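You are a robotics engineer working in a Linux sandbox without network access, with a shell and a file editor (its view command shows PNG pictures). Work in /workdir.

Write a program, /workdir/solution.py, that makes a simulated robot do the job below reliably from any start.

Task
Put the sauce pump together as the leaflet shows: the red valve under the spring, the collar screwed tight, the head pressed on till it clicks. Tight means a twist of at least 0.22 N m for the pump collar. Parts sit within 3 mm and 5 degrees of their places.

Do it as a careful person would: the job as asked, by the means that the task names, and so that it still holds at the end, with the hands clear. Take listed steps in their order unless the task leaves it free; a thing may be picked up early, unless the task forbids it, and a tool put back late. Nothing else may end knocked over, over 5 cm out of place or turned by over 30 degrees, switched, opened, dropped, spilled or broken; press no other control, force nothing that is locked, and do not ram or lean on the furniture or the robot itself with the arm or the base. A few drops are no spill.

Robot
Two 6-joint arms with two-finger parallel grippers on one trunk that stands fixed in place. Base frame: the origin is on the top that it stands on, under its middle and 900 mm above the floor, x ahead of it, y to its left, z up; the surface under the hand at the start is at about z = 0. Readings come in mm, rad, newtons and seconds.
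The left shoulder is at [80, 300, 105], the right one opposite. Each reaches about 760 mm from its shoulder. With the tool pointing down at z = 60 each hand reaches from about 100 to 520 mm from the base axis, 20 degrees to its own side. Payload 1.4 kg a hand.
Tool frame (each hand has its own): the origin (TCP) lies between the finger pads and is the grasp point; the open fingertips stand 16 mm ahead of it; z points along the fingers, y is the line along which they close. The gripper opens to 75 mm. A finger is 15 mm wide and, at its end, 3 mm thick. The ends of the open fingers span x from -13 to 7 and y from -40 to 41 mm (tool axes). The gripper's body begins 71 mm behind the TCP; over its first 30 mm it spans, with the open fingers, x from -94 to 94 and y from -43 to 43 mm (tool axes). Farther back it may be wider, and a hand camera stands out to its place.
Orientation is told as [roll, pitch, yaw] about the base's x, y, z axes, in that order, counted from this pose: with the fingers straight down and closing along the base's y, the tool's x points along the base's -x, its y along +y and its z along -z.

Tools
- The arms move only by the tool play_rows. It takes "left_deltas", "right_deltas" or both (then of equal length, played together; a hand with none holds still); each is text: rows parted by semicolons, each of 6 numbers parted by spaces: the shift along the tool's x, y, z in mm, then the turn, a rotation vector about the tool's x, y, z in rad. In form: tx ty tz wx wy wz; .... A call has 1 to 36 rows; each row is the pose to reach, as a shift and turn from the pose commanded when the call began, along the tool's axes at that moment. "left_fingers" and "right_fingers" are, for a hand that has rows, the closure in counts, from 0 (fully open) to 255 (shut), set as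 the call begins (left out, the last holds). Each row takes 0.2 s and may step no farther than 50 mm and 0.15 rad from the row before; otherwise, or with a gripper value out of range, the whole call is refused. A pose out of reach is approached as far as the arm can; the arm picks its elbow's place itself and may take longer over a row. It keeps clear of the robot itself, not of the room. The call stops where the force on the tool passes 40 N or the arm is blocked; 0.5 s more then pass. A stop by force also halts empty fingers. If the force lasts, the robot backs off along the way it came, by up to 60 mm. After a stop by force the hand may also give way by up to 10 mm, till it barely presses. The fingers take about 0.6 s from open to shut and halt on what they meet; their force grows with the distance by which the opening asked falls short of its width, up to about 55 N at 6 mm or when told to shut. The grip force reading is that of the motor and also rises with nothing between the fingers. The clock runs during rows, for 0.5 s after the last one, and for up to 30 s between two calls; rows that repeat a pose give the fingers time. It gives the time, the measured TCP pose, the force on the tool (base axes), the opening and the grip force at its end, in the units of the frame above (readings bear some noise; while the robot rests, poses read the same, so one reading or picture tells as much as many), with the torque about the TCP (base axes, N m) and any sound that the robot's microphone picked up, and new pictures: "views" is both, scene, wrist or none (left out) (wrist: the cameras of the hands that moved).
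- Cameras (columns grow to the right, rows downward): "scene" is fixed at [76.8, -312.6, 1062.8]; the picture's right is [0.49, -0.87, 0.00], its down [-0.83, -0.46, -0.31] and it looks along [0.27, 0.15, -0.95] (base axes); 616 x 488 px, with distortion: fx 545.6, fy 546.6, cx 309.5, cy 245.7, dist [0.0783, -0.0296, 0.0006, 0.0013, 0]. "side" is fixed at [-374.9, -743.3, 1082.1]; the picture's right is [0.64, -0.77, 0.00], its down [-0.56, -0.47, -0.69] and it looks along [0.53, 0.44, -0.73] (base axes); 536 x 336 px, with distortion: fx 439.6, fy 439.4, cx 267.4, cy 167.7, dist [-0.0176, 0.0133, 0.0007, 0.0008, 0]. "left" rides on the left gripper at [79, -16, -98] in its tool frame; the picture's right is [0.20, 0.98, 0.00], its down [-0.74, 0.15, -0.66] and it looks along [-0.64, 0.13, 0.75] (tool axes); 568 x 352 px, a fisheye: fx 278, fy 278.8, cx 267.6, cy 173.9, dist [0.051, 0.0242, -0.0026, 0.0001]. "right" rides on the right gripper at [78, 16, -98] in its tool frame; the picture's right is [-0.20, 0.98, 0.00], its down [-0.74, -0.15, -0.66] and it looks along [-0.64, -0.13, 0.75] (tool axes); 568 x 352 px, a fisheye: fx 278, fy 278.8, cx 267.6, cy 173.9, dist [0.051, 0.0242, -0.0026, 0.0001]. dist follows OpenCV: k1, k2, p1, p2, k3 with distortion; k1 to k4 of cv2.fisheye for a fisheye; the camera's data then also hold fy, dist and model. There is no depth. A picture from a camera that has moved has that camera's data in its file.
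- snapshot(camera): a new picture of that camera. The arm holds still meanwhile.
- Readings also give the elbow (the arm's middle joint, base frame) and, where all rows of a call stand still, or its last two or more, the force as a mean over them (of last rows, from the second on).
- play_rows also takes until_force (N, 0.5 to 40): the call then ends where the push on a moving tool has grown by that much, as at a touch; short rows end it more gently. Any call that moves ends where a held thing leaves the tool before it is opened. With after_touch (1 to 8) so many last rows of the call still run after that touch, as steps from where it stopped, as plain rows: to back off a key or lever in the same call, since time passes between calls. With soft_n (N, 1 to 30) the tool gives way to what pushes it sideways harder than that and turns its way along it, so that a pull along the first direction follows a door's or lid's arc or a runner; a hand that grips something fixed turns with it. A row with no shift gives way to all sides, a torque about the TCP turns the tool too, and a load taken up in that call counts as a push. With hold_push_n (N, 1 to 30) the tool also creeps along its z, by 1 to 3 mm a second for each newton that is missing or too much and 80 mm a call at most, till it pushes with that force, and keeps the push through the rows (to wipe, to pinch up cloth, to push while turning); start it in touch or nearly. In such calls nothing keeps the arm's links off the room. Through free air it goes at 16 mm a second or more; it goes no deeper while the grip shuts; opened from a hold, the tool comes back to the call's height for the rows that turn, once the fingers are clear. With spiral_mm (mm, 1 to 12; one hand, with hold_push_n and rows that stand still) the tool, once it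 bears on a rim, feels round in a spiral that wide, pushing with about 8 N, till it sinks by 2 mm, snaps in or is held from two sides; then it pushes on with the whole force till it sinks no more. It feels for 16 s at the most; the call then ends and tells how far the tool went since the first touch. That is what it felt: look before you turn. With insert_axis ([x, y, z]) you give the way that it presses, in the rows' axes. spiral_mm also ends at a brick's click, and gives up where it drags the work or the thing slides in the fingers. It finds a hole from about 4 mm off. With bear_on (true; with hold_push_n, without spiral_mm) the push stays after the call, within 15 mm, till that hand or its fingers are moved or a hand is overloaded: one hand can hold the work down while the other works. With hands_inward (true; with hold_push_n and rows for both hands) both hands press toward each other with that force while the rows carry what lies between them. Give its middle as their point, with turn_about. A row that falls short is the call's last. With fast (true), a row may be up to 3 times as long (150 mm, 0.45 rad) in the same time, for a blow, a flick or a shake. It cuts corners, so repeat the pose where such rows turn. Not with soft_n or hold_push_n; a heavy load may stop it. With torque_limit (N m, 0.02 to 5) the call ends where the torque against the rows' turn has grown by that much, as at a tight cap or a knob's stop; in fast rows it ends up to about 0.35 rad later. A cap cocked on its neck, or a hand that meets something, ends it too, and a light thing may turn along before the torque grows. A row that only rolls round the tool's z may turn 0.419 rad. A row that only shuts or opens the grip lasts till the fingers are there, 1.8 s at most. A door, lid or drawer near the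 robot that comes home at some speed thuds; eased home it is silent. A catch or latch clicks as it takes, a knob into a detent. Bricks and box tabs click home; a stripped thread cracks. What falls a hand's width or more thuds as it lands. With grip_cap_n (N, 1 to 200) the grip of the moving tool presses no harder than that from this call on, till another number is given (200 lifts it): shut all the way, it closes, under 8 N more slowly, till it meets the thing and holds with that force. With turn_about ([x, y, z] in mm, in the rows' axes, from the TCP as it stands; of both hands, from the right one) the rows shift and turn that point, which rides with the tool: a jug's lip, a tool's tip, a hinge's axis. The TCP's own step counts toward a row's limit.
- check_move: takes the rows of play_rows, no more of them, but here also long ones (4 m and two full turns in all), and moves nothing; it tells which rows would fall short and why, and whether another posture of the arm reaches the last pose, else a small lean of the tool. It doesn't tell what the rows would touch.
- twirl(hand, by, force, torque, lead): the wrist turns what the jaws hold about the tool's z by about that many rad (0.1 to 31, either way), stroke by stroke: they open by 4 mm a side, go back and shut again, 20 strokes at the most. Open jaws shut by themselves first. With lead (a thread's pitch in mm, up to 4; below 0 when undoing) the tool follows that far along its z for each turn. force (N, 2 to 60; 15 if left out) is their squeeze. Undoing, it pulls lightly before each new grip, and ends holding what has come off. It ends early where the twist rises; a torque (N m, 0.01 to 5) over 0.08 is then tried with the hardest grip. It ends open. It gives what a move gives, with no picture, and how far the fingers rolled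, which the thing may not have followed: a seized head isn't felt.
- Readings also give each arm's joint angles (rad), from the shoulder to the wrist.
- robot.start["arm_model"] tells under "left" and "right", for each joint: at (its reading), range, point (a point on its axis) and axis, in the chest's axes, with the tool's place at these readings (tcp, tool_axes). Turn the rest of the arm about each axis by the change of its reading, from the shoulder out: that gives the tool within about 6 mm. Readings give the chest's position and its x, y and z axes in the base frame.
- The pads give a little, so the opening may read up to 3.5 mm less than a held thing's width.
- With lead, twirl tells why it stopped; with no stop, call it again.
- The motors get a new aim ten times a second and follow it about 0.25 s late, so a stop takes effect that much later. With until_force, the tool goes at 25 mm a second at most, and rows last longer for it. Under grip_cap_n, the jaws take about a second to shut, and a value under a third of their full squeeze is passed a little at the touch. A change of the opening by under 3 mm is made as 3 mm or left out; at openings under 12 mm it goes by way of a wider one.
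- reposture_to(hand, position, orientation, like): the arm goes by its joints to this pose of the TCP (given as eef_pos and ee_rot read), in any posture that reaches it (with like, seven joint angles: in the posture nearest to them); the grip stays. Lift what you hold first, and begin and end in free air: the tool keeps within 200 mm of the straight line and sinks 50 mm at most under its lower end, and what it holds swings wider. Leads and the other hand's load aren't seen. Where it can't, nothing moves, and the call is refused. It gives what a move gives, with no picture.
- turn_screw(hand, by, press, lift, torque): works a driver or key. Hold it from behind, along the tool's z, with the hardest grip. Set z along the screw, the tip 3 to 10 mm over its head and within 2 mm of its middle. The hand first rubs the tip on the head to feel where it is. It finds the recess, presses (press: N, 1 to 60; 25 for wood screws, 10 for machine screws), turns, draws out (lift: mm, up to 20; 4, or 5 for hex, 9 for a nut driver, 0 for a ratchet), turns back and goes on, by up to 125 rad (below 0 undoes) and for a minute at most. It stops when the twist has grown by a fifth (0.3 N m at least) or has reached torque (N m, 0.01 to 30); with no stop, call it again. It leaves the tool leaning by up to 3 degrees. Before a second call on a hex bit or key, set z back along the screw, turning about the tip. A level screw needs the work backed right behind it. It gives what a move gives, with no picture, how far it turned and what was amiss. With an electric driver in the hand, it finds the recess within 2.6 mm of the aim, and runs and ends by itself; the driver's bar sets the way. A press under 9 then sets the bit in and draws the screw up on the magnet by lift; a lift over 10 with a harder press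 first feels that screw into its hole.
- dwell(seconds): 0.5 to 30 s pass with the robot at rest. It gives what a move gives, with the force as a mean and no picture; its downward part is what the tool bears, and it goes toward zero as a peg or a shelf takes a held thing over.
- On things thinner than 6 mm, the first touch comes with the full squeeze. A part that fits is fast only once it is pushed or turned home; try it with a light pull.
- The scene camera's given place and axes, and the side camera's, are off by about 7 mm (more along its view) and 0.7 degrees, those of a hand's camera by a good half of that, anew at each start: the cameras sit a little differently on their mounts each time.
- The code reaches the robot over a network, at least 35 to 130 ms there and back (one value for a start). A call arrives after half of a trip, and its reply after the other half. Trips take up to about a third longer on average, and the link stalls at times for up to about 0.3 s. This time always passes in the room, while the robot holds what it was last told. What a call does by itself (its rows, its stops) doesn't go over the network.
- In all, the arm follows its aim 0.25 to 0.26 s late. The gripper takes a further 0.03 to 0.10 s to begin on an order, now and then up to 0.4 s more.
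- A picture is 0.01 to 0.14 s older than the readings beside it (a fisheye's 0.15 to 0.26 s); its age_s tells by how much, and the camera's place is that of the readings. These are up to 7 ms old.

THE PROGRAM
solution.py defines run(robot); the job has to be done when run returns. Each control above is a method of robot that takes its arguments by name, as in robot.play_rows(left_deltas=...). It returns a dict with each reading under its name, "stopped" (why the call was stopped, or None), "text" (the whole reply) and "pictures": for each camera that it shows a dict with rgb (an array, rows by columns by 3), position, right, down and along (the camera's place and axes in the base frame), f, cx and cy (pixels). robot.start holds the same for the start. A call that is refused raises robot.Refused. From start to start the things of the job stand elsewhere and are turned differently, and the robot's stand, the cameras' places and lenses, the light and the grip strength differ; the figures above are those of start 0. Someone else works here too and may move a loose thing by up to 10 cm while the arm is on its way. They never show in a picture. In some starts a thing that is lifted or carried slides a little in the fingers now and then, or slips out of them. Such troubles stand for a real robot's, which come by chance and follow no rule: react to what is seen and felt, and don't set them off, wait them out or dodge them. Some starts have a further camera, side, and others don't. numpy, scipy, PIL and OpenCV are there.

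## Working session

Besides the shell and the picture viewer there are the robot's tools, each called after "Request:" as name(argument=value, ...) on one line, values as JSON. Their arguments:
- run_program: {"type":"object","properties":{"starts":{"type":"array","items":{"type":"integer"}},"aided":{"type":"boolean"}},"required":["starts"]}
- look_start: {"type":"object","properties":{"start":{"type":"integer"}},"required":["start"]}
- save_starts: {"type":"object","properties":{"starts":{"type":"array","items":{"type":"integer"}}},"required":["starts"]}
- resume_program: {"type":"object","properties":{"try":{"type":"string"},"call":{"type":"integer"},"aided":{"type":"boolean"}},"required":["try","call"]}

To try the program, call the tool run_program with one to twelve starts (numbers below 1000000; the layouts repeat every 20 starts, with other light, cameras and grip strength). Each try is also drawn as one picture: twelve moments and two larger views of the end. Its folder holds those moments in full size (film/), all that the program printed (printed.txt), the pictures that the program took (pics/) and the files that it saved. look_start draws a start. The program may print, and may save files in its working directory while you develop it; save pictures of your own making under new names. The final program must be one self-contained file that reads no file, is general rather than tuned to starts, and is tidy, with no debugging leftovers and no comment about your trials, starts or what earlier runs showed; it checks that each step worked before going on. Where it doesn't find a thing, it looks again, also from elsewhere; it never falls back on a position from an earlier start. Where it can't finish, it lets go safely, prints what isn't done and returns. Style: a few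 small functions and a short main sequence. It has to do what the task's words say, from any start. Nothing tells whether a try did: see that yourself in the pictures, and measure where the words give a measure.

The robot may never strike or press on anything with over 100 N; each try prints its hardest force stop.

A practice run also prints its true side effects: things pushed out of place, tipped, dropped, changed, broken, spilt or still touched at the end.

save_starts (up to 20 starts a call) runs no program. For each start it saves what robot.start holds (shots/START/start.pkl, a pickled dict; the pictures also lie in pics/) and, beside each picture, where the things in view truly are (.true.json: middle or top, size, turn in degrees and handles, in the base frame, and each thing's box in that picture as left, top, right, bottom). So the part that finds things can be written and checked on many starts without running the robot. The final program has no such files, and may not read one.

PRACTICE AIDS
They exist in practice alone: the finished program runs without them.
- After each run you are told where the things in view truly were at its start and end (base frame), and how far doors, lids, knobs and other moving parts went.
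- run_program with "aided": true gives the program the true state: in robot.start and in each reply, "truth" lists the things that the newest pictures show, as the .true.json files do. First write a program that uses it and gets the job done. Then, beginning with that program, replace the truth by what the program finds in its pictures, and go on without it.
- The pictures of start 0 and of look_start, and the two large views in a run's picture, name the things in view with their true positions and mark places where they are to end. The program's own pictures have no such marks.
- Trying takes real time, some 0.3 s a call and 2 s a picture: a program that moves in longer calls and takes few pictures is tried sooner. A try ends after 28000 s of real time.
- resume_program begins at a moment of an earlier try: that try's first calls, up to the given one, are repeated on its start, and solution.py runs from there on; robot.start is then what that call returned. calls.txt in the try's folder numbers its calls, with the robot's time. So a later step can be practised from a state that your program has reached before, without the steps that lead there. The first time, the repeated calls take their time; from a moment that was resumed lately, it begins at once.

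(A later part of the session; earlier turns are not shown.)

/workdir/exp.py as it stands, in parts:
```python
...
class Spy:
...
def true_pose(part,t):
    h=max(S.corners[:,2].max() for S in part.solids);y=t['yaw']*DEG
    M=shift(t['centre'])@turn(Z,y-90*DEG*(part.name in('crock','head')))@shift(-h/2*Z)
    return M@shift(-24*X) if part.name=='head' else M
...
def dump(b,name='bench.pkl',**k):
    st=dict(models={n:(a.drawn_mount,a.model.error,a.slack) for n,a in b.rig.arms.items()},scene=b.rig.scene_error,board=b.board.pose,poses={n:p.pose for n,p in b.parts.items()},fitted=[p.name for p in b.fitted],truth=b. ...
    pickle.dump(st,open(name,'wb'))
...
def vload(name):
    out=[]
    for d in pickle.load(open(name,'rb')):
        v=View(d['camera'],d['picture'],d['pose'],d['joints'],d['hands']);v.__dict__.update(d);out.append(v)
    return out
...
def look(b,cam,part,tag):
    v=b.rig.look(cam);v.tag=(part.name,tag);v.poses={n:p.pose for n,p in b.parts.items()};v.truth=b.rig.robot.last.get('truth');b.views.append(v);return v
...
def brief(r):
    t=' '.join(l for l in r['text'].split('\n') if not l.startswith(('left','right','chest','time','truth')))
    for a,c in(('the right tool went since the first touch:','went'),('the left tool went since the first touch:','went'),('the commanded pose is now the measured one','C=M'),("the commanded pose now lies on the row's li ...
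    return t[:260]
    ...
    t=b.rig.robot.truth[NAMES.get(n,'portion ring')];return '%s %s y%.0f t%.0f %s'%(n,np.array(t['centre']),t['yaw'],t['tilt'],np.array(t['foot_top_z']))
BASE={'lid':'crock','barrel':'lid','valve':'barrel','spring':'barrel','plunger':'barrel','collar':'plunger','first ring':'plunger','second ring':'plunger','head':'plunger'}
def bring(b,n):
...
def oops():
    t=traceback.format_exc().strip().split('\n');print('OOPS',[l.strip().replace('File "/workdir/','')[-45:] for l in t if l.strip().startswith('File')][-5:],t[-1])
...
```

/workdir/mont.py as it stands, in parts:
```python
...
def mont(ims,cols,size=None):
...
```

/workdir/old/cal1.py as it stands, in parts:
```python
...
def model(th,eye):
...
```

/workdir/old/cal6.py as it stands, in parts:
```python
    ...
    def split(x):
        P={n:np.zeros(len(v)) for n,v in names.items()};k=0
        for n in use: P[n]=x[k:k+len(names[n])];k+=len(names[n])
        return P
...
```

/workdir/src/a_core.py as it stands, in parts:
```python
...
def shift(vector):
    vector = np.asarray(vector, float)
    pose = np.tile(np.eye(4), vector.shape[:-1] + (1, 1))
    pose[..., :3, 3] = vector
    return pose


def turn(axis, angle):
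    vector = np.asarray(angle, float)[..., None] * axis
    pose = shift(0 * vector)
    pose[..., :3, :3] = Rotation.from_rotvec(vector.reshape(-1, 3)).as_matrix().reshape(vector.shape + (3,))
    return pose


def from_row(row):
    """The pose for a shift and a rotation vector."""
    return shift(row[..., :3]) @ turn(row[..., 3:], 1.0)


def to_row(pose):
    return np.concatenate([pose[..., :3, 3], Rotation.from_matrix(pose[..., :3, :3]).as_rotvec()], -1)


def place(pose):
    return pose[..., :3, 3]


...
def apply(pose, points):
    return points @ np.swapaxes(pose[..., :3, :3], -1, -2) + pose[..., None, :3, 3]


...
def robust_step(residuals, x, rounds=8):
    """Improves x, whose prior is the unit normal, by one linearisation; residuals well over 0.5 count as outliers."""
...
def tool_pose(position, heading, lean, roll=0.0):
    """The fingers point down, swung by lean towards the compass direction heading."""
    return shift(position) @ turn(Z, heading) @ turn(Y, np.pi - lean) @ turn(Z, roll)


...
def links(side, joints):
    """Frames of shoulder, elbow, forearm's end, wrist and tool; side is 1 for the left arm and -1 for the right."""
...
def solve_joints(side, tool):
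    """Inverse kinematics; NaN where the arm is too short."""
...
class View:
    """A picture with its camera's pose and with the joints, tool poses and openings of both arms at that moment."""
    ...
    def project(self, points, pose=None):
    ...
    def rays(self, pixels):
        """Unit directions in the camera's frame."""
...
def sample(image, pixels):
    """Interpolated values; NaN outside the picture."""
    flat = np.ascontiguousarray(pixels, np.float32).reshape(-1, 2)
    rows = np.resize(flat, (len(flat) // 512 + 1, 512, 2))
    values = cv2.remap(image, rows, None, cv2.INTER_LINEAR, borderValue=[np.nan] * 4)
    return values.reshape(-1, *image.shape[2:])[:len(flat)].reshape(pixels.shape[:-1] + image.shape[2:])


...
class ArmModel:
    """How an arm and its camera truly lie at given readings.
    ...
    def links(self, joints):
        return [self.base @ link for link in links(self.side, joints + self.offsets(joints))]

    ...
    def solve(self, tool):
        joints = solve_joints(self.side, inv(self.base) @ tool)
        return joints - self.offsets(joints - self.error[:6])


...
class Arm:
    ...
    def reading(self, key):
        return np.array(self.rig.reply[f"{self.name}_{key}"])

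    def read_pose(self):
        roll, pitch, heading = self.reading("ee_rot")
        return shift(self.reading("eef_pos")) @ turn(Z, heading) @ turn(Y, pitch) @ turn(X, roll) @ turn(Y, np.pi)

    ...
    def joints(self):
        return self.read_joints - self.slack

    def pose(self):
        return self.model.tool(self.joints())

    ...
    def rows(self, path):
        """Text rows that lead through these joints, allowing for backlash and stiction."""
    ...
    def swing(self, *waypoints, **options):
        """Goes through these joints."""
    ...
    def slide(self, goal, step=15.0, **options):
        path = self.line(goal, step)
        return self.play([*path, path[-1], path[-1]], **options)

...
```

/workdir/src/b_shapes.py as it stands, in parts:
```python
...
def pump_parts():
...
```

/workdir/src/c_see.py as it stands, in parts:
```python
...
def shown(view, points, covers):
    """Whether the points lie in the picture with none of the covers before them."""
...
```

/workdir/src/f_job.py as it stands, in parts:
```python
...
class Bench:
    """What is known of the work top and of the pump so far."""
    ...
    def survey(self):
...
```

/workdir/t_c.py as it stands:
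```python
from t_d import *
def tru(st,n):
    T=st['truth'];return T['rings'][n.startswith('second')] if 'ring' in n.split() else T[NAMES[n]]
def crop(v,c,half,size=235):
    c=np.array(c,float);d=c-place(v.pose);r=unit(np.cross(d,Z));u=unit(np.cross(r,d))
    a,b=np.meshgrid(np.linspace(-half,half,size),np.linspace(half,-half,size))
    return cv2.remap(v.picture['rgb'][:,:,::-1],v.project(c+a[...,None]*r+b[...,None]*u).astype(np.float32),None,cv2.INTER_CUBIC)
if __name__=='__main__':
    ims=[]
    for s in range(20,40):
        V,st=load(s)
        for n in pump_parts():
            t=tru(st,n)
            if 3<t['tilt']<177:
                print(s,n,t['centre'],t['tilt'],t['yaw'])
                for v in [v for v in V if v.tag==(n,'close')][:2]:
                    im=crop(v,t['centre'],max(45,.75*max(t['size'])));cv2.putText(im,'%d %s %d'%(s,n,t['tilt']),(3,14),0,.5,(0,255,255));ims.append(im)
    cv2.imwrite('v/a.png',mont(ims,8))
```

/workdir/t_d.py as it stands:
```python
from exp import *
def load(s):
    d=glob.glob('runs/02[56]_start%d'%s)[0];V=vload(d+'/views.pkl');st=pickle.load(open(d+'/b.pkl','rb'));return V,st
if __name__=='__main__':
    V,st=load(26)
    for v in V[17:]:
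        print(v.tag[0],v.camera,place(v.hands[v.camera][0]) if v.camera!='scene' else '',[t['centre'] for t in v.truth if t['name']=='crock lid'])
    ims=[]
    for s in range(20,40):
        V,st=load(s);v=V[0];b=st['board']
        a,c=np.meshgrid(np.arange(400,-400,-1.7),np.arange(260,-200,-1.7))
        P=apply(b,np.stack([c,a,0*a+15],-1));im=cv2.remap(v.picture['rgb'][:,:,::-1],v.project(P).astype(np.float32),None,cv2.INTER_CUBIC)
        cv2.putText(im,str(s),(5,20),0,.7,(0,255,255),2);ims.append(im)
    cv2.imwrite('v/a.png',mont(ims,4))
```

View /workdir/v/a.png

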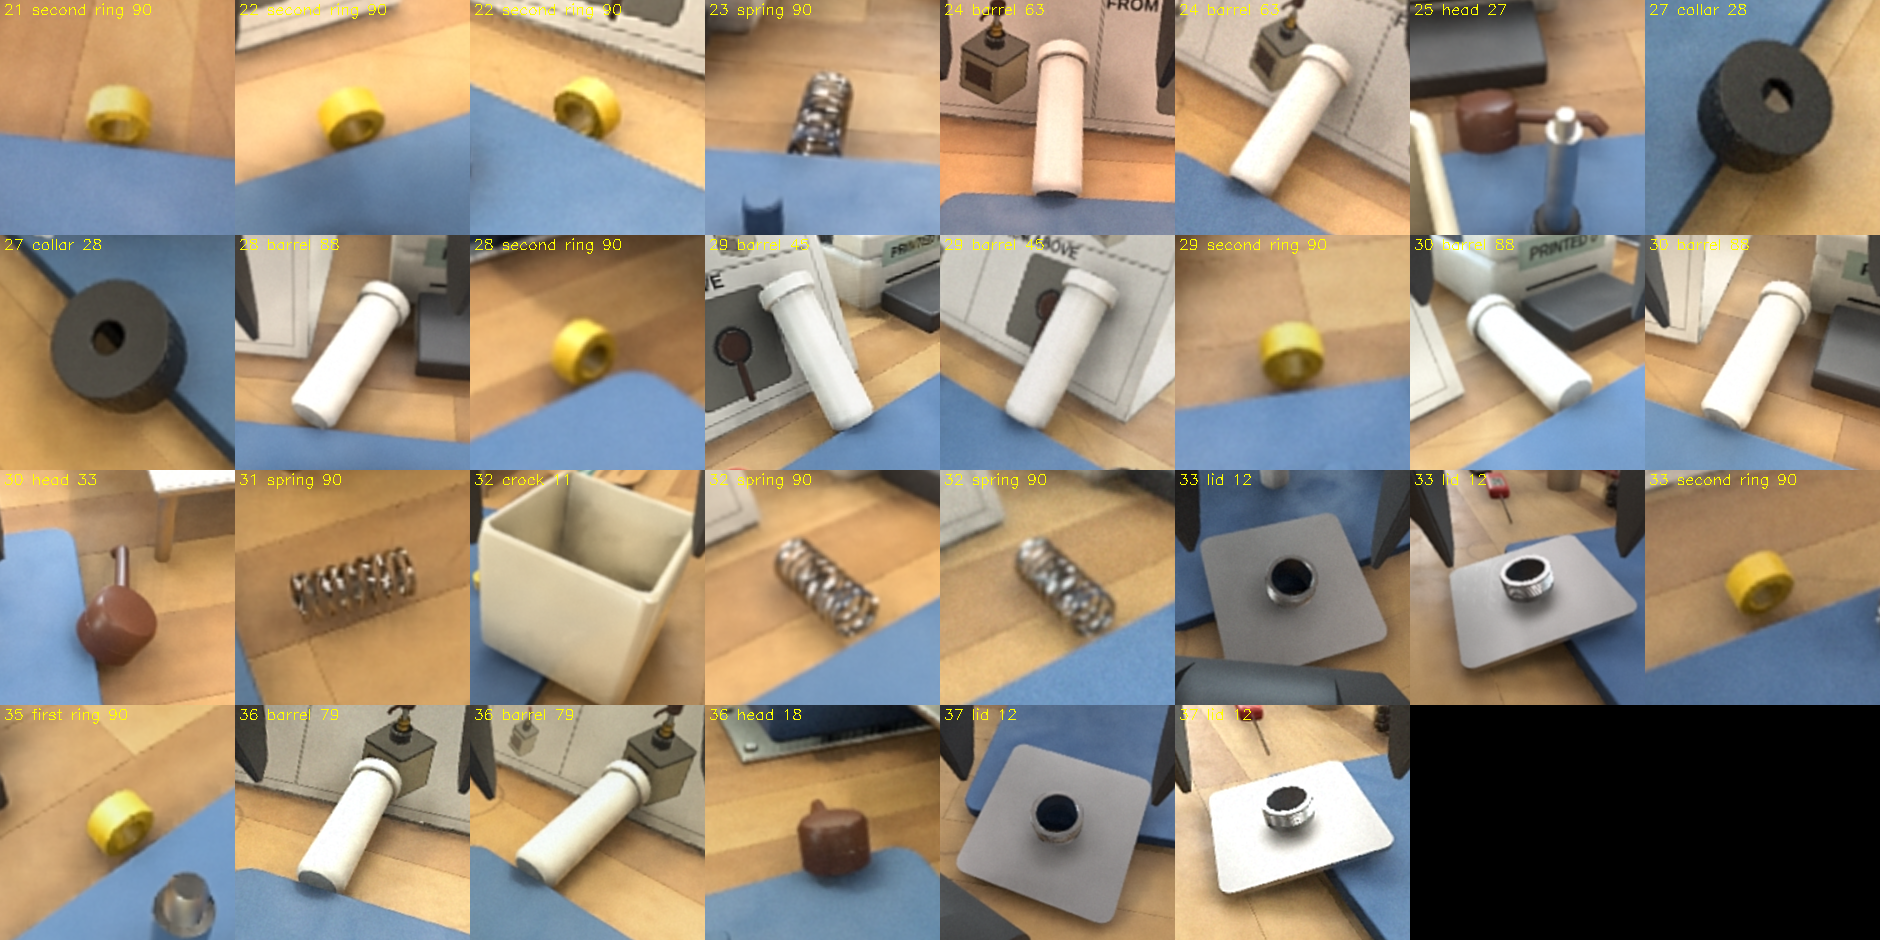

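```bash
cd /workdir; cat > t_col.py <<'E'
from t_c import *
def truth_pose(p,t,st):
    h=max(S.corners[:,2].max() for S in p.solids)
    y=t['yaw']*DEG;tl=t['tilt']*DEG
    if t['tilt'] in(0,180): M=true_pose(p,t)
    else: M=shift(t['centre'])@turn(Z,y+90*DEG)@turn(Y,tl)@shift(-h/2*Z)
    return M
def gauge(st):
    t=st['truth']['pump drying board'];return place(st['board'])-[*t['centre'][:2],0]
def board_colour(v,st):
    a,c=np.meshgrid(np.arange(-120,121,8),np.arange(-300,301,8));P=apply(st['board'],np.stack([a,c,0*a+12],-1).reshape(-1,3))
    px=sample(v.picture['rgb'].astype(np.float32),v.project(P));px=px[np.isfinite(px).all(1)];px=px[px[:,2]>1.15*px[:,0]+3]
    return np.median(px,0) if len(px)>30 else None
if __name__=='__main__':
    D={};refs=[]
    rng=np.random.default_rng(0)
    for s in range(20,40):
        V,st=load(s);parts=pump_parts();g=gauge(st)
        for n,p in parts.items(): p.pose=shift(g)@truth_pose(p,tru(st,n),st)
        for v in V[:-1]:
            ref=board_colour(v,st)
            if ref is None: continue
            refs.append((s,v.camera=='scene',*ref));im=cv2.GaussianBlur(v.picture['rgb'].astype(np.float32),(0,0),.7)
            for n,p in parts.items():
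                t=tru(st,n)
                if (s,n)==(26,'lid') or (t['tilt']%180 and n in('lid','crock','head','collar','barrel')): continue
                S=p.solids[0];loc=S.centre+(S.skin-S.centre)*(.9 if n in('crock','lid') else .45)
                if n=='lid': loc=loc[norm(loc[:,:2],axis=1)>38]
                if n=='barrel': loc=S.centre+(S.skin-S.centre)*[.4,.4,.6]
                if 'ring' in n.split(): loc=S.centre+(S.skin-S.centre)*[.8,.8,.3]
                P=apply(p.pose,loc[rng.choice(len(loc),25)]);P=P[shown(v,P,[q for q in parts.values() if q is not p])]
                if len(P) and norm(P[0]-place(v.pose))<(330 if v.camera!='scene' else 2000): D.setdefault(n.split()[-1],[]).append(np.c_[sample(im,v.project(P)),np.tile(ref,(len(P),1))])
            for n,loc in(('board',np.c_[rng.uniform(-120,120,40),rng.uniform(-300,300,40),np.full(40,12)]),('wood',np.c_[rng.choice([-170,-150,145,160],40),rng.uniform(-300,300,40),np.zeros(40)]),('leaflet',np.c_[np.full(40,250),rng.uniform(60,400,40),rng.uniform(20,120,40)])):
                P=apply(st['board'],loc);P=P[shown(v,P,list(parts.values()))]
                if len(P): D.setdefault(n,[]).append(np.c_[sample(im,v.project(P)),np.tile(ref,(len(P),1))])
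    D={k:np.vstack(x) for k,x in D.items()};pickle.dump((D,refs),open('v/col.pkl','wb'))
    r=np.array(refs);print('board ref pct',np.percentile(r[:,2:],[2,50,98],axis=0))
E
python t_col.py; cat > t_col2.py <<'E'
from exp import *
D,refs=pickle.load(open('v/col.pkl','rb'))
ims=[]
cols=dict(crock=(150,230,230),lid=(140,140,140),barrel=(255,255,255),valve=(0,0,255),spring=(255,0,255),plunger=None,collar=(0,160,0),ring=(0,255,255),head=(30,80,150),board=(255,120,0),wood=(0,140,255),leaflet=(255,200,120))
for rel in(0,1):
  for ax in((0,1),(0,2),(1,2)):
    im=np.zeros((560,600,3),np.uint8)
    for k,x in D.items():
        if cols[k] is None: continue
        L=np.log(x[:,:3]+8)-rel*(np.log(x[:,3:]+8)-np.log(np.array([85,120,165])+8));f=np.c_[L[:,0]-L[:,1],L[:,2]-L[:,1],L[:,1]-np.log(128)]
        if ax==(0,1): print(rel,k,len(f),*[np.percentile(f[:,i],[5,25,50,75,95]) for i in range(3)])
        f=f[np.random.default_rng(0).choice(len(f),1200)];lo=np.array([-.7,-1.8,-2]);hi=np.array([1.4,.6,1.2]);q=(f-lo)/(hi-lo)
        for a in q: cv2.circle(im,(int(a[ax[0]]*600),int(560-a[ax[1]]*560)),1,cols[k],-1)
    ims.append(im)
cv2.imwrite('v/a.png',mont(ims,3))
E
python t_col2.py
```

```text
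board ref pct [[ 77.85  99.34 126.31]
 [105.99 135.42 167.12]
 [137.65 170.83 215.62]]
0 crock 4292 [-0.    0.04  0.08  0.11  0.17] [-0.32 -0.25 -0.19 -0.13 -0.04] [-0.31  0.07  0.27  0.45  0.67]
0 lid 2060 [-0.01  0.01  0.04  0.06  0.09] [-0.12 -0.08 -0.06 -0.04 -0.  ] [0.08 0.25 0.4  0.52 0.67]
0 barrel 3494 [-0.01  0.01  0.02  0.04  0.08] [-0.11 -0.08 -0.06 -0.03  0.  ] [0.09 0.24 0.33 0.45 0.63]
0 valve 3722 [0.71 0.85 0.94 1.04 1.12] [-0.17 -0.12 -0.08 -0.04  0.01] [-1.37 -1.04 -0.57 -0.32 -0.06]
0 spring 3535 [-0.13 -0.06 -0.01  0.04  0.15] [-0.18 -0.05  0.01  0.06  0.14] [-0.44 -0.16  0.04  0.26  0.47]
0 collar 2982 [-0.12 -0.02  0.01  0.04  0.14] [-0.11 -0.06 -0.02  0.02  0.16] [-2.33 -1.09 -0.5  -0.25  0.07]
0 ring 5737 [0.01 0.09 0.16 0.22 0.33] [-1.66 -1.11 -0.84 -0.6  -0.34] [-0.6  -0.19  0.16  0.47  0.67]
0 head 2352 [0.14 0.27 0.35 0.4  0.45] [-0.33 -0.23 -0.18 -0.12 -0.06] [-0.99 -0.66 -0.38 -0.12  0.36]
0 board 6625 [-0.29 -0.25 -0.23 -0.2  -0.1 ] [0.13 0.18 0.21 0.24 0.28] [-0.28 -0.03  0.1   0.2   0.34]
0 wood 8347 [-0.02  0.16  0.21  0.24  0.28] [-0.47 -0.4  -0.35 -0.25  0.03] [-0.05  0.17  0.28  0.38  0.52]
0 leaflet 13800 [0.01 0.03 0.05 0.07 0.13] [-0.17 -0.12 -0.09 -0.07 -0.04] [-0.3   0.23  0.42  0.53  0.65]
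1 crock 4292 [-0.1  -0.05 -0.01  0.02  0.05] [-0.21 -0.16 -0.1  -0.04  0.04] [-0.38 -0.02  0.18  0.34  0.54]
1 lid 2060 [-0.11 -0.07 -0.06 -0.05 -0.03] [0.   0.02 0.03 0.05 0.08] [0.11 0.26 0.33 0.44 0.58]
1 barrel 3494 [-0.1  -0.08 -0.07 -0.05 -0.04] [-0.    0.02  0.03  0.05  0.07] [0.05 0.18 0.27 0.37 0.59]
1 valve 3722 [0.63 0.77 0.84 0.94 1.01] [-0.06 -0.01  0.01  0.04  0.11] [-1.43 -1.15 -0.6  -0.36 -0.21]
1 spring 3535 [-0.21 -0.13 -0.09 -0.04  0.04] [-0.07  0.04  0.09  0.14  0.22] [-0.53 -0.26 -0.06  0.13  0.38]
1 collar 2982 [-0.22 -0.11 -0.07 -0.05 -0.03] [0.02 0.05 0.06 0.1  0.26] [-2.43 -1.19 -0.57 -0.37 -0.09]
1 ring 5737 [-0.08  0.    0.07  0.13  0.24] [-1.57 -1.02 -0.75 -0.51 -0.25] [-0.73 -0.33  0.04  0.39  0.54]
1 head 2352 [0.05 0.18 0.26 0.31 0.36] [-0.22 -0.14 -0.09 -0.03  0.03] [-1.13 -0.78 -0.42 -0.21  0.17]
1 board 6625 [-0.37 -0.34 -0.32 -0.3  -0.23] [0.24 0.29 0.3  0.32 0.34] [-0.32 -0.06  0.    0.06  0.17]
1 wood 8347 [-0.11  0.07  0.12  0.15  0.18] [-0.37 -0.31 -0.26 -0.16  0.12] [-0.08  0.1   0.19  0.26  0.36]
1 leaflet 13800 [-0.08 -0.06 -0.04 -0.03  0.01] [-0.06 -0.01  0.01  0.02  0.04] [-0.39  0.15  0.33  0.42  0.52]
```

View /workdir/v/a.png

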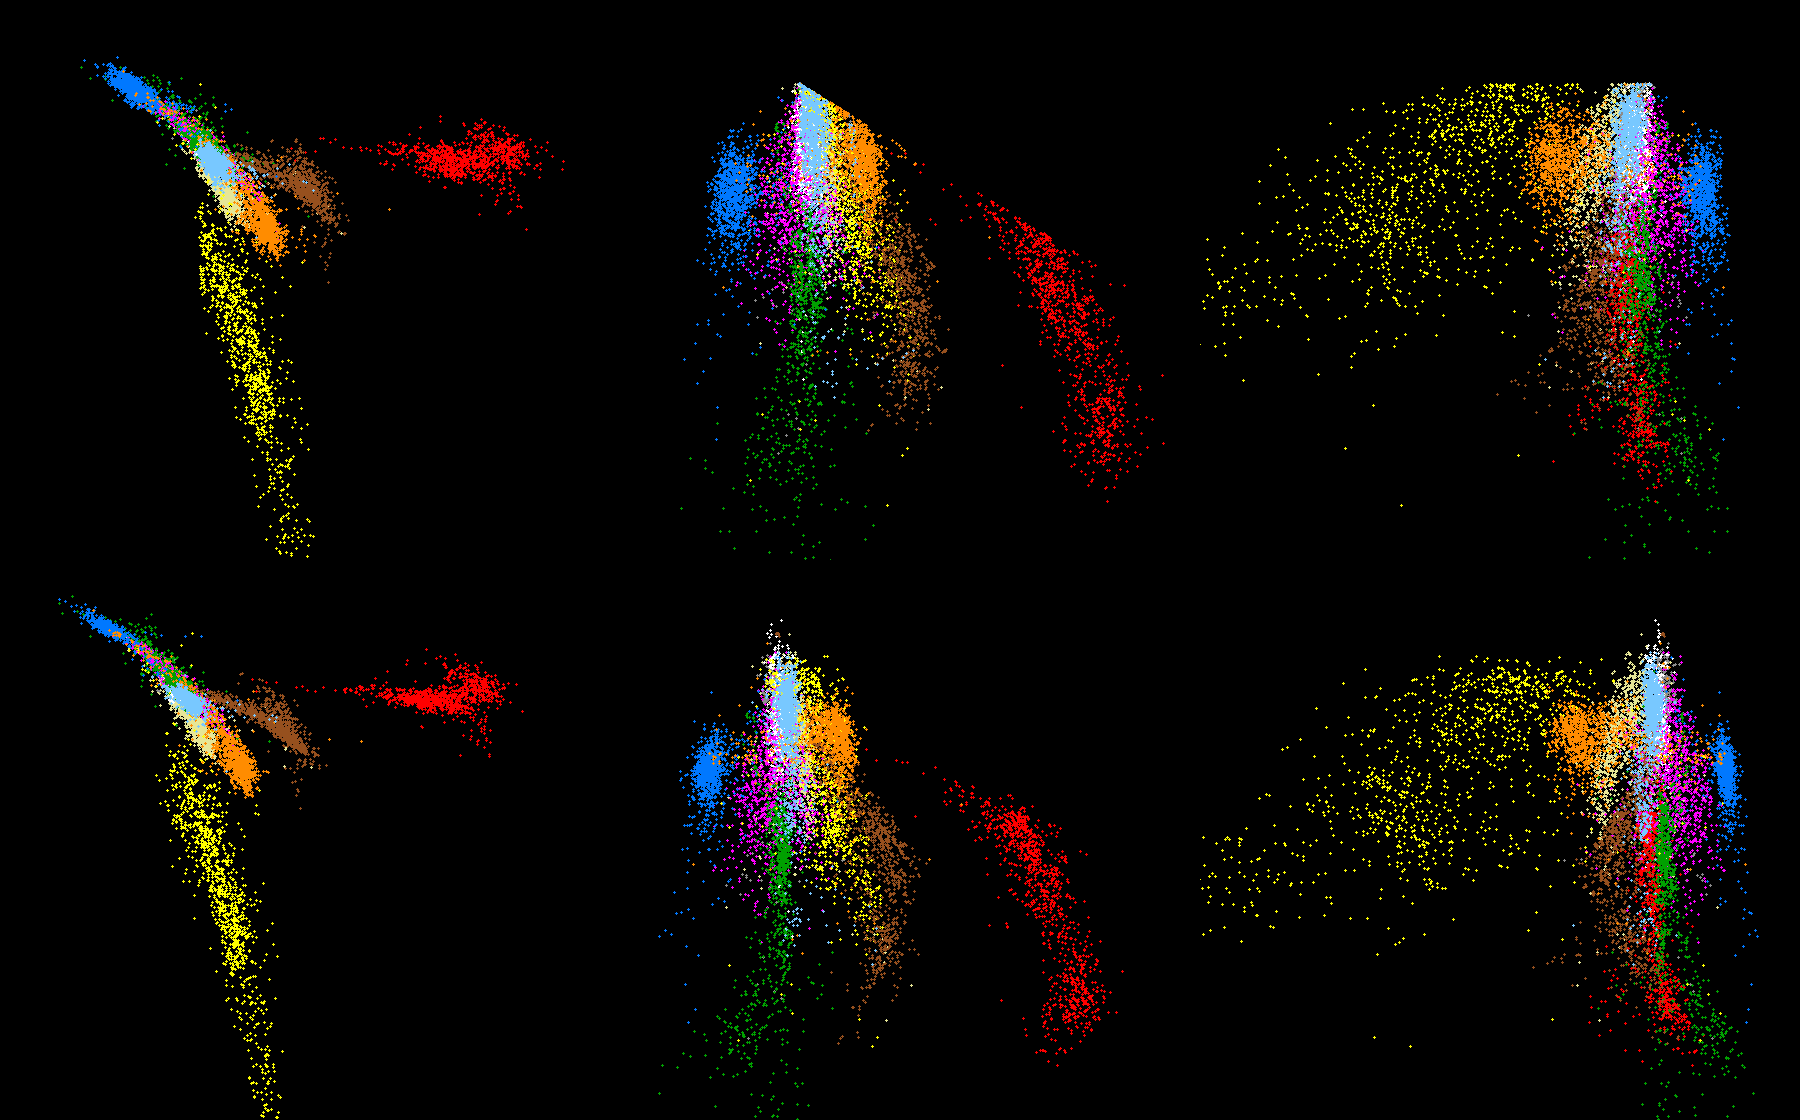

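```bash
cd /workdir; cat > t_e.py <<'E'
from t_c import *
ims=[]
for run,names in(('016_start19',['lid','barrel','valve']),('017_start19',['spring']),('019_start19',['plunger','collar']),('018_start19',['plunger']),('022_start19',['first ring']),('023_start19',['second ring','head'])):
    V=vload('runs/%s/views.pkl'%run)
    for v in V:
        t=getattr(v,'tag',None)
        if t and t[0] in names and t[1]=='above':
            p=v.poses[t[0]];im=crop(v,place(p)+2*Z,75 if t[0]=='lid' else 45,310);cv2.putText(im,'%s %s d%d'%(t[0],v.camera,norm(place(p)-place(v.pose))),(3,14),0,.5,(0,255,255));ims.append(im)
cv2.imwrite('v/a.png',mont(ims,6))
E
python t_e.py
```

```text
(no output)
```

View /workdir/v/a.png

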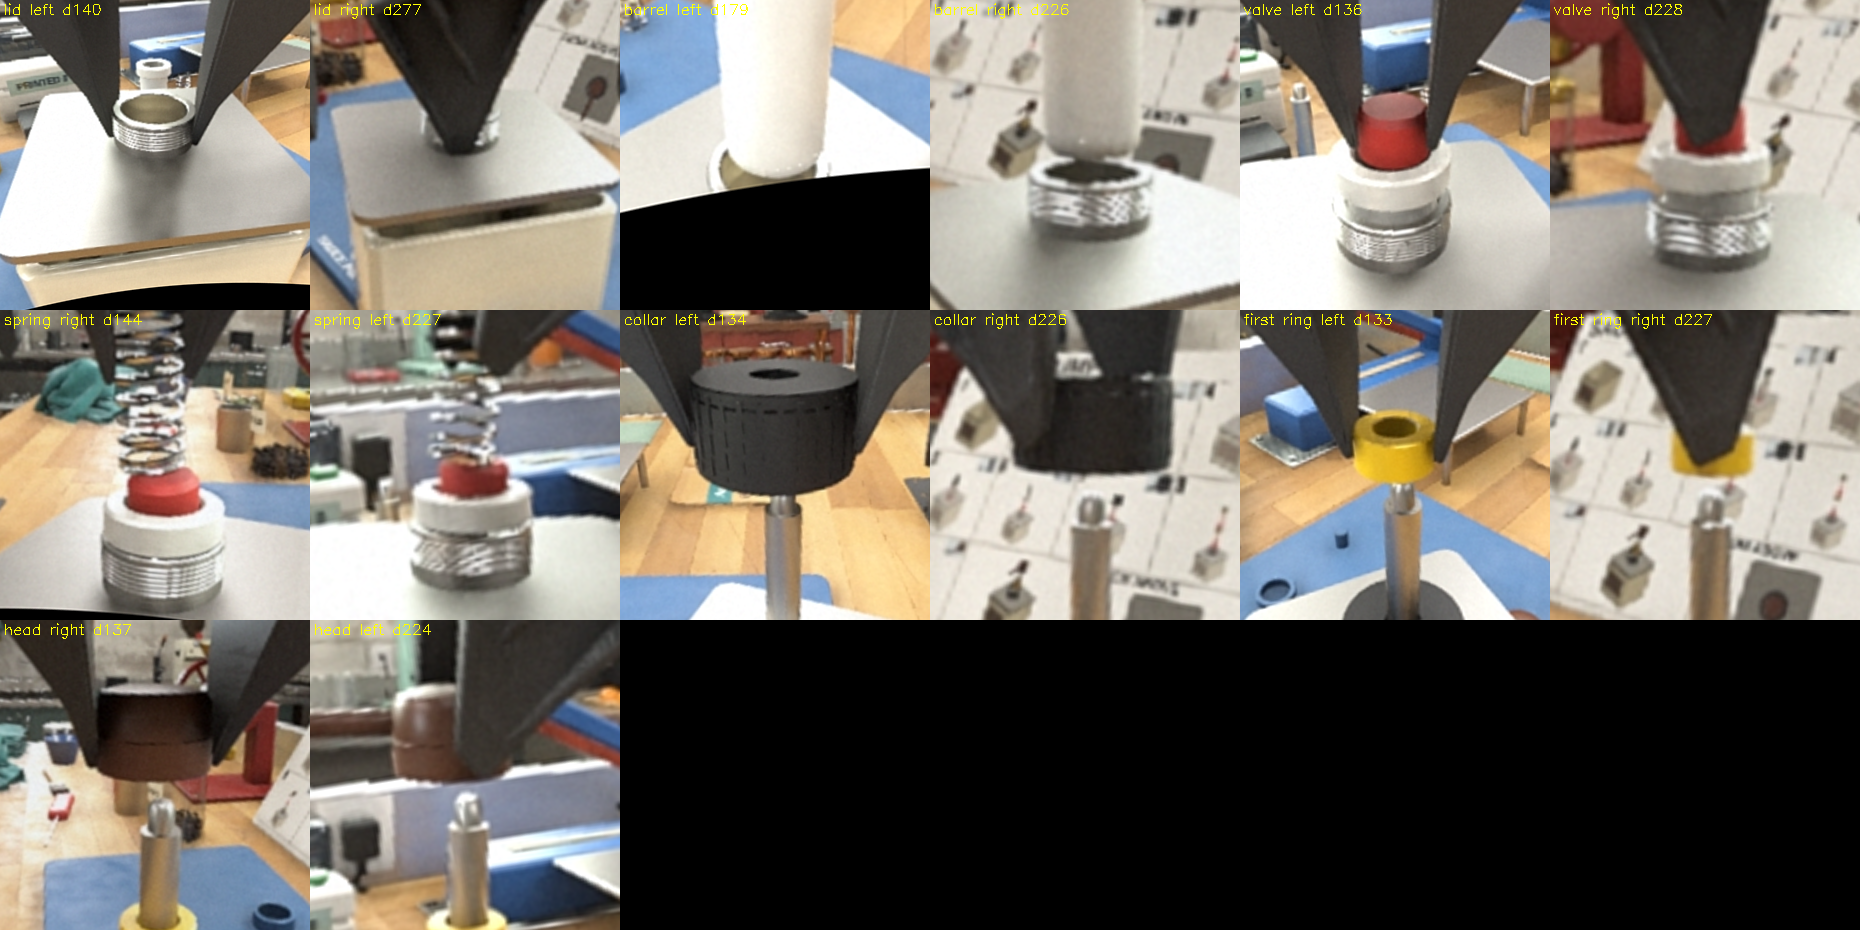

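```bash
cd /workdir; cat > solution.py <<'E'
import sys;sys.path.insert(0,'/workdir')
from exp import *
def run(robot):
    spy=Spy(robot);b=Bench(spy);L=[]
    try:
        b.survey();arm=b.rig.arms['right'];tip=np.array([5.94,0,14.53])
        cmd=[np.eye(4)]
        orig=arm.play
        def play(path,opening=None,**o):
            row=np.array(arm.rows(np.asarray(path)).split(';')[-1].split(),float);cmd[0]=cmd[0]@from_row(row);return orig(path,opening,**o)
        arm.play=play
        for x,head,lean in((330,0,15),(400,0,40),(330,70,25)):
            T=tool_pose([x,-255,0],head*DEG,lean*DEG)@shift(-tip)
            arm.swing(arm.model.solve(shift(150*Z)@T),opening=0);arm.slide(shift(8*Z)@T);GAIN[0]=0
            arm.slide(shift(4*Z)@T);cmd[0]=arm.read_pose();hold=arm.pose();rec=[]
            for n in range(26):
                now=arm.pose();e=place(hold@shift(tip))-place(now@shift(tip))
                r=to_row(hold@inv(now))[3:];P=shift(place(now@shift(tip)))
                arm.slide(shift([*(.7*e[:2]),-1.5])@P@turn(r,.7)@inv(P)@now);F=arm.reading('ft_force')
                rec.append(dict(q=arm.read_joints.copy(),j=arm.joints(),cmd=cmd[0].copy(),F=F,T=arm.reading('torque'),pose=arm.pose(),view=b.rig.look('right').__dict__ if n%2==0 else None))
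                if F[2]>30 or b.rig.reply['stopped']: break
            L.append(rec);print(n,F,place(arm.pose()@shift(tip)),brief(b.rig.reply))
            GAIN[0]=6;arm.slide(shift(60*Z)@arm.pose())
    except Exception: oops()
    finally: pickle.dump((L,arm.model.error,arm.drawn_mount),open('L.pkl','wb'))
E
```

```text
(no output)
```

Request:
run_program(starts=[39,59])

```text
start 39: the program ran to its end; ended at 144 s after 88 calls; force stops 0; side effects: none; picture: runs/027_start39/film.png
truly, at the start (base frame, mm): sauce crock middle [261.0, 34.0, 62.0], turned 159.0 degrees; crock lid middle [227.0, 350.0, 25.0], turned 97.0 degrees; pump barrel middle [408.0, -53.0, 60.0], turned 53.0 degrees; foot valve middle [346.0, 413.0, 20.0], turned 134.0 degrees; return spring middle [472.0, -138.0, 35.0], turned 82.0 degrees; pump plunger middle [426.0, 1.0, 60.0], turned -91.0 degrees; portion ring middle [449.0, 122.0, 18.0], turned -78.0 degrees; portion ring middle [461.0, 50.0, 18.0], turned 28.0 degrees; pump collar middle [329.0, 236.0, 25.0], turned 94.0 degrees; pump head middle [287.0, -92.0, 24.0], turned 74.0 degrees; sample pouch middle [320.0, -380.0, 6.0]; pump drying board middle [353.0, 127.0, 14.0], turned -91.0 degrees; roasted bean jar middle [410.0, 500.0, 50.0], turned -90.0 degrees; sauce pump leaflet middle [637.0, 325.0, 133.0], turned -91.0 degrees; sealer jaw middle [640.0, -301.0, 160.0], turned to -24.0 degrees (shut -24.0, open 0.0); sample pouch middle [320.0, -495.0, 6.0]
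truly, at the end (base frame, mm): sauce crock middle [261.0, 34.0, 62.0], turned 159.0 degrees; crock lid middle [227.0, 350.0, 25.0], turned 97.0 degrees; pump barrel middle [408.0, -53.0, 60.0], turned 53.0 degrees; foot valve middle [346.0, 413.0, 20.0], turned 134.0 degrees; return spring middle [472.0, -138.0, 35.0], turned 82.0 degrees; pump plunger middle [426.0, 1.0, 60.0], turned -91.0 degrees; portion ring middle [449.0, 122.0, 18.0], turned -78.0 degrees; portion ring middle [461.0, 50.0, 18.0], turned 28.0 degrees; pump collar middle [329.0, 236.0, 25.0], turned 94.0 degrees; pump head middle [287.0, -92.0, 24.0], turned 74.0 degrees; sample pouch middle [320.0, -380.0, 6.0]; sample pouch middle [320.0, -495.0, 6.0]; probe thermometer middle [249.0, 593.0, 9.0], turned -100.0 degrees; sealer timer dial middle [588.0, -445.0, 33.0], turned to 0.0 degrees (shut 0.0, open 100.0); sealer jaw middle [640.0, -301.0, 160.0], turned to -24.0 degrees (shut -24.0, open 0.0); print key middle [593.0, -10.0, 79.0], slid to -0.0 (shut 0.0, open 3.0)
truly, parts that move: sealer jaw turns from -24 (shut) to 0 (open) degrees: -24 at the start, -24 to -24 on the way, -24 at the end; sealer timer dial turns from 0 (shut) to 100 (open) degrees: 0 at the start, 0 to 0 on the way, 0 at the end; print key slides from 0 (shut) to 3 (open) mm: -0 at the start, -0 to -0 on the way, -0 at the end; label printer cover turns from 0 (shut) to 95 (open) degrees: -0 at the start, -0 to -0 on the way, -0 at the end
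8 [-6.4 -1.8 30.6] [ 327.74 -256.39   -2.92] 
6 [-19.   -0.9  30.9] [ 398.75 -256.37   -4.05] 
8 [-7.1 -4.8 32.3] [ 328.4  -253.9    -2.16]

start 59: the program ran to its end; ended at 148 s after 84 calls; force stops 1, the hardest at 47 N; side effects: none; picture: runs/027_start59/film.png
truly, at the start (base frame, mm): sauce crock middle [261.0, 34.0, 62.0], turned 159.0 degrees; crock lid middle [227.0, 350.0, 25.0], turned 97.0 degrees; pump barrel middle [408.0, -53.0, 60.0], turned 53.0 degrees; foot valve middle [346.0, 413.0, 20.0], turned 134.0 degrees; return spring middle [472.0, -138.0, 35.0], turned 82.0 degrees; pump plunger middle [426.0, 1.0, 60.0], turned -91.0 degrees; portion ring middle [449.0, 122.0, 18.0], turned -78.0 degrees; portion ring middle [461.0, 50.0, 18.0], turned 28.0 degrees; pump collar middle [329.0, 236.0, 25.0], turned 94.0 degrees; pump head middle [287.0, -92.0, 24.0], turned 74.0 degrees; sample pouch middle [320.0, -380.0, 6.0]; pump drying board middle [353.0, 127.0, 14.0], turned -91.0 degrees; roasted bean jar middle [410.0, 500.0, 50.0], turned -90.0 degrees; sauce pump leaflet middle [637.0, 325.0, 133.0], turned -91.0 degrees; sealer jaw middle [640.0, -301.0, 160.0], turned to -24.0 degrees (shut -24.0, open 0.0); sample pouch middle [320.0, -495.0, 6.0]
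truly, at the end (base frame, mm): sauce crock middle [261.0, 34.0, 62.0], turned 159.0 degrees; crock lid middle [227.0, 350.0, 25.0], turned 97.0 degrees; pump barrel middle [408.0, -53.0, 60.0], turned 53.0 degrees; foot valve middle [346.0, 413.0, 20.0], turned 134.0 degrees; return spring middle [472.0, -138.0, 35.0], turned 82.0 degrees; pump plunger middle [426.0, 1.0, 60.0], turned -91.0 degrees; portion ring middle [449.0, 122.0, 18.0], turned -78.0 degrees; portion ring middle [461.0, 50.0, 18.0], turned 28.0 degrees; pump collar middle [329.0, 236.0, 25.0], turned 94.0 degrees; pump head middle [287.0, -92.0, 24.0], turned 74.0 degrees; sample pouch middle [320.0, -380.0, 6.0]; probe thermometer middle [249.0, 593.0, 9.0], turned -100.0 degrees; sealer timer dial middle [588.0, -445.0, 33.0], turned to 0.0 degrees (shut 0.0, open 100.0); sealer jaw middle [640.0, -301.0, 160.0], turned to -24.0 degrees (shut -24.0, open 0.0); print key middle [593.0, -10.0, 79.0], slid to -0.0 (shut 0.0, open 3.0); cup of grounds middle [370.0, 630.0, 33.0], turned -90.0 degrees
truly, parts that move: sealer jaw turns from -24 (shut) to 0 (open) degrees: -24 at the start, -24 to -24 on the way, -24 at the end; sealer timer dial turns from 0 (shut) to 100 (open) degrees: 0 at the start, 0 to 0 on the way, 0 at the end; print key slides from 0 (shut) to 3 (open) mm: -0 at the start, -0 to -0 on the way, -0 at the end; label printer cover turns from 0 (shut) to 95 (open) degrees: -0 at the start, -0 to -0 on the way, -0 at the end
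7 [-7.  -1.4 31.5] [ 329.02 -253.76   -1.75] 
6 [-11.9   0.7  16.7] [ 398.71 -254.93    0.56] stops so far: 1, the hardest at 47 N row 3 : the force on the tool passed its limit at 47 N (the readings are from after the stop); C=M
7 [-5.6 -4.7 31.8] [ 326.64 -256.21   -2.69] stops so far: 1, the hardest at 47 N
```

```bash
cd /workdir; cat > t_k.py <<'E'
from exp import *
def jac(side,q):
    T=links(side,q)[-1];D=links(side,q+1e-5*np.eye(6))[-1]
    return np.c_[(place(D)-place(T))/1000,Rotation.from_matrix(D[:,:3,:3]@T[:3,:3].T).as_rotvec()].T/1e-5
A=[];B=[];C=[]
for s in(39,59):
    L,err,mount=pickle.load(open('runs/027_start%d/L.pkl'%s,'rb'));M=ArmModel(-1,mount,err)
    for rec in L:
        v0=None;print()
        for r in rec:
            tau=jac(-1,r['q']).T@np.r_[r['F'],r['T']];qc=solve_joints(-1,r['cmd']);d=(r['q']-qc)/DEG
            if r is rec[0]: t0,d0=tau,d
            A.append((s,*(tau-t0),*(d-d0)))
            if r['view']:
                v=View(**r['view']);g=cv2.cvtColor(v.picture['rgb'],cv2.COLOR_RGB2GRAY)
                if v0 is None:
                    v0,g0,r0=v,g,r;p0=cv2.goodFeaturesToTrack(g,600,.003,6,mask=cv2.erode((g>90).astype(np.uint8),np.ones((15,15))))[:,0]
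                    ry=v.rays(p0)@v.pose[:3,:3].T;P=place(v.pose)+ry*(-place(v.pose)[2]/ry[:,2:]);k=(ry[:,2]<0)&(P[:,1]<-190)&(P[:,1]>-325)&(P[:,0]<540);p0,P=p0[k],P[k]
                else:
                    p1,ok,_=cv2.calcOpticalFlowPyrLK(g0,g,p0,None,winSize=(15,15));x=np.zeros(6);S=np.array([5,5,5,.05,.05,.05])
                    for _ in range(4): x=robust_step(lambda x:(v.project(P,v.pose@from_row(x*S))-p1).ravel()*2,x)
                    T=v.pose@from_row(x*S)@inv(M.mount);dq=(M.solve(T)-r['j'])/DEG;tip=shift([5.94,0,14.53])
                    print(len(P),'F',r['F'],'tau',tau-t0,'true-read tip',place(T@tip)-place(r['pose']@tip),'rot',to_row(T@inv(r['pose']))[3:]/DEG,'dq',dq);C.append((s,*(tau-t0),*dq))
A=np.array(A);C=np.array(C)
for s in(39,59):
    a=A[A[:,0]==s];c=C[C[:,0]==s]
    print(s,'deg/Nm',(a[:,1:7]*a[:,7:]).sum(0)/(a[:,1:7]**2).sum(0),'rms tau',np.sqrt((a[:,1:7]**2).mean(0)),'flex',(c[:,1:7]*c[:,7:]).sum(0)/(c[:,1:7]**2).sum(0))
E
python t_k.py
```

```text
118 F [ 0.   0.5 10.9] tau [ 0.04 -2.12 -1.89 -0.05  0.02  0.  ] true-read tip [0.22 0.3  0.72] rot [ 0.08 -0.02  0.15] dq [ 0.01 -0.05 -0.13  0.14 -0.11 -0.12]
118 F [-3.4 -1.1 23.1] tau [-0.22 -4.87 -3.63  0.58  0.13 -0.07] true-read tip [0.85 0.14 1.04] rot [ 0.06 -0.3  -0.02] dq [-0.01 -0.21 -0.02 -0.08 -0.01  0.02]
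118 F [-2.3 -0.5 25.6] tau [-0.15 -5.57 -4.54  0.34  0.09 -0.02] true-read tip [1.47 0.07 3.63] rot [ 0.03 -0.62  0.02] dq [ 0.02 -0.65 -0.19  0.22  0.07 -0.02]
118 F [-6.4 -1.8 30.6] tau [-0.29 -6.41 -4.18  1.31  0.22 -0.12] true-read tip [3.25 0.82 3.71] rot [-0.1  -1.86  0.18] dq [ 0.34 -1.37  0.65 -1.09  0.43  0.05]

94 F [-6.3 -0.3 12.2] tau [ 0.26 -2.87 -1.18  0.13  0.01 -0.02] true-read tip [-0.19 -0.16  0.87] rot [-0.67 -0.15 -0.51] dq [ 0.56 -0.13 -0.05  0.2   1.21  0.39]
94 F [-13.5  -0.4  21.9] tau [ 0.51 -5.21 -1.72  0.52  0.01 -0.02] true-read tip [ 1.58 -0.37  1.03] rot [-0.4  -2.21 -0.05] dq [ 0.37 -0.87  1.94 -3.2   0.86 -0.18]
94 F [-19.   -0.9  30.9] tau [ 0.62 -7.46 -2.55  0.67  0.02 -0.06] true-read tip [-2.74 -0.5   2.39] rot [ 2.2  -0.24 -0.33] dq [-1.3  -1.35  0.86 -0.03 -2.26  0.62]

138 F [-3.2 -1.2 12.1] tau [-0.15 -2.53 -1.73  0.47 -0.17  0.05] true-read tip [ 1.27  1.85 -2.15] rot [ 0.92 -0.25  0.75] dq [-0.29  0.49  0.19 -0.61 -1.08 -0.93]
138 F [-4.  -2.4 21.1] tau [-0.51 -4.66 -3.61  0.5  -0.24  0.16] true-read tip [ 0.16  0.29 -0.73] rot [ 0.14 -1.51 -0.25] dq [ 0.04 -1.32  1.72 -2.03 -0.    0.32]
138 F [-4.4 -4.2 24.5] tau [-0.95 -5.35 -4.17  0.63 -0.08  0.17] true-read tip [ 2.68  0.44 -1.6 ] rot [1.   0.13 0.36] dq [-0.66  1.03 -0.53 -0.06 -1.17 -0.91]
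138 F [-7.1 -4.8 32.3] tau [-0.92 -7.12 -5.18  1.04 -0.22  0.18] true-read tip [0.63 0.43 0.75] rot [-1.18 -1.03 -0.18] dq [ 0.99 -0.99  0.79 -1.12  1.44  0.98]

33 F [-1.1  0.7 16. ] tau [ 0.3  -2.87 -2.58 -0.03 -0.22  0.07] true-read tip [ 0.   -0.42  1.2 ] rot [ 0.18 -0.    0.09] dq [-0.2  -0.17 -0.12  0.25 -0.24 -0.24]
33 F [-4.   0.4 23.4] tau [ 0.26 -4.49 -3.35  0.55 -0.24  0.14] true-read tip [ 0.67 -0.09  0.59] rot [-0.49 -0.8  -0.13] dq [ 0.38 -0.58  0.52 -0.63  0.73  0.33]
33 F [-4.  -0.4 27.6] tau [ 0.12 -5.47 -4.24  0.55 -0.17  0.04] true-read tip [ 2.14 -0.37 -2.22] rot [-0.97  2.17 -0.78] dq [ 0.25  2.81 -2.59  2.11  0.84  0.87]

68 F [-11.8  -0.4  18.2] tau [ 0.04 -4.27 -1.24  0.56  0.12 -0.03] true-read tip [ 0.56 -1.05  0.98] rot [1.49 0.37 0.36] dq [-1.34 -0.02 -0.39  0.54 -2.26 -0.33]
68 F [-12.9   0.1  22.6] tau [ 0.3  -5.48 -2.21  0.3  -0.01 -0.04] true-read tip [-6.14  0.7   4.65] rot [-0.1   0.05 -0.49] dq [ 0.57 -1.99  0.54  1.6   0.75  0.77]
68 F [-11.9   0.7  16.7] tau [ 0.43 -3.8  -0.79  0.69 -0.06 -0.  ] true-read tip [ 0.57 -0.13  1.36] rot [-0.08 -0.43  0.07] dq [ 0.02 -0.31  0.18 -0.29  0.08 -0.13]

103 F [-2.7 -1.3 15. ] tau [-0.11 -2.58 -1.63  0.62 -0.1   0.05] true-read tip [-0.03 -0.14  0.43] rot [ 0.07 -0.03 -0.15] dq [-0.07 -0.1   0.01  0.03 -0.06  0.1 ]
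103 F [-3.8 -2.4 23.7] tau [-0.36 -4.65 -3.4   0.67 -0.23  0.09] true-read tip [ 0.1  -0.75  2.32] rot [ 1.51 -0.12 -0.83] dq [-1.2  -0.41  0.04  0.22 -1.54 -0.1 ]
103 F [-3.3 -3.4 27.7] tau [-0.72 -5.65 -4.44  0.55 -0.15  0.14] true-read tip [ 0.96 -0.53  3.98] rot [ 0.36 -0.58 -0.27] dq [-0.35 -0.8  -0.1   0.31 -0.34 -0.02]
39 deg/Nm [ 0.41  0.14  0.09  2.24  3.91 -0.2 ] rms tau [0.44 4.63 3.02 0.56 0.14 0.08] flex [-0.29  0.12 -0.12 -1.15  0.12 -0.2 ]
59 deg/Nm [0.04 0.15 0.1  1.95 0.09 2.16] rms tau [0.35 4.24 2.68 0.61 0.15 0.08] flex [ 0.79  0.04  0.12  0.66 -0.53  0.72]
```

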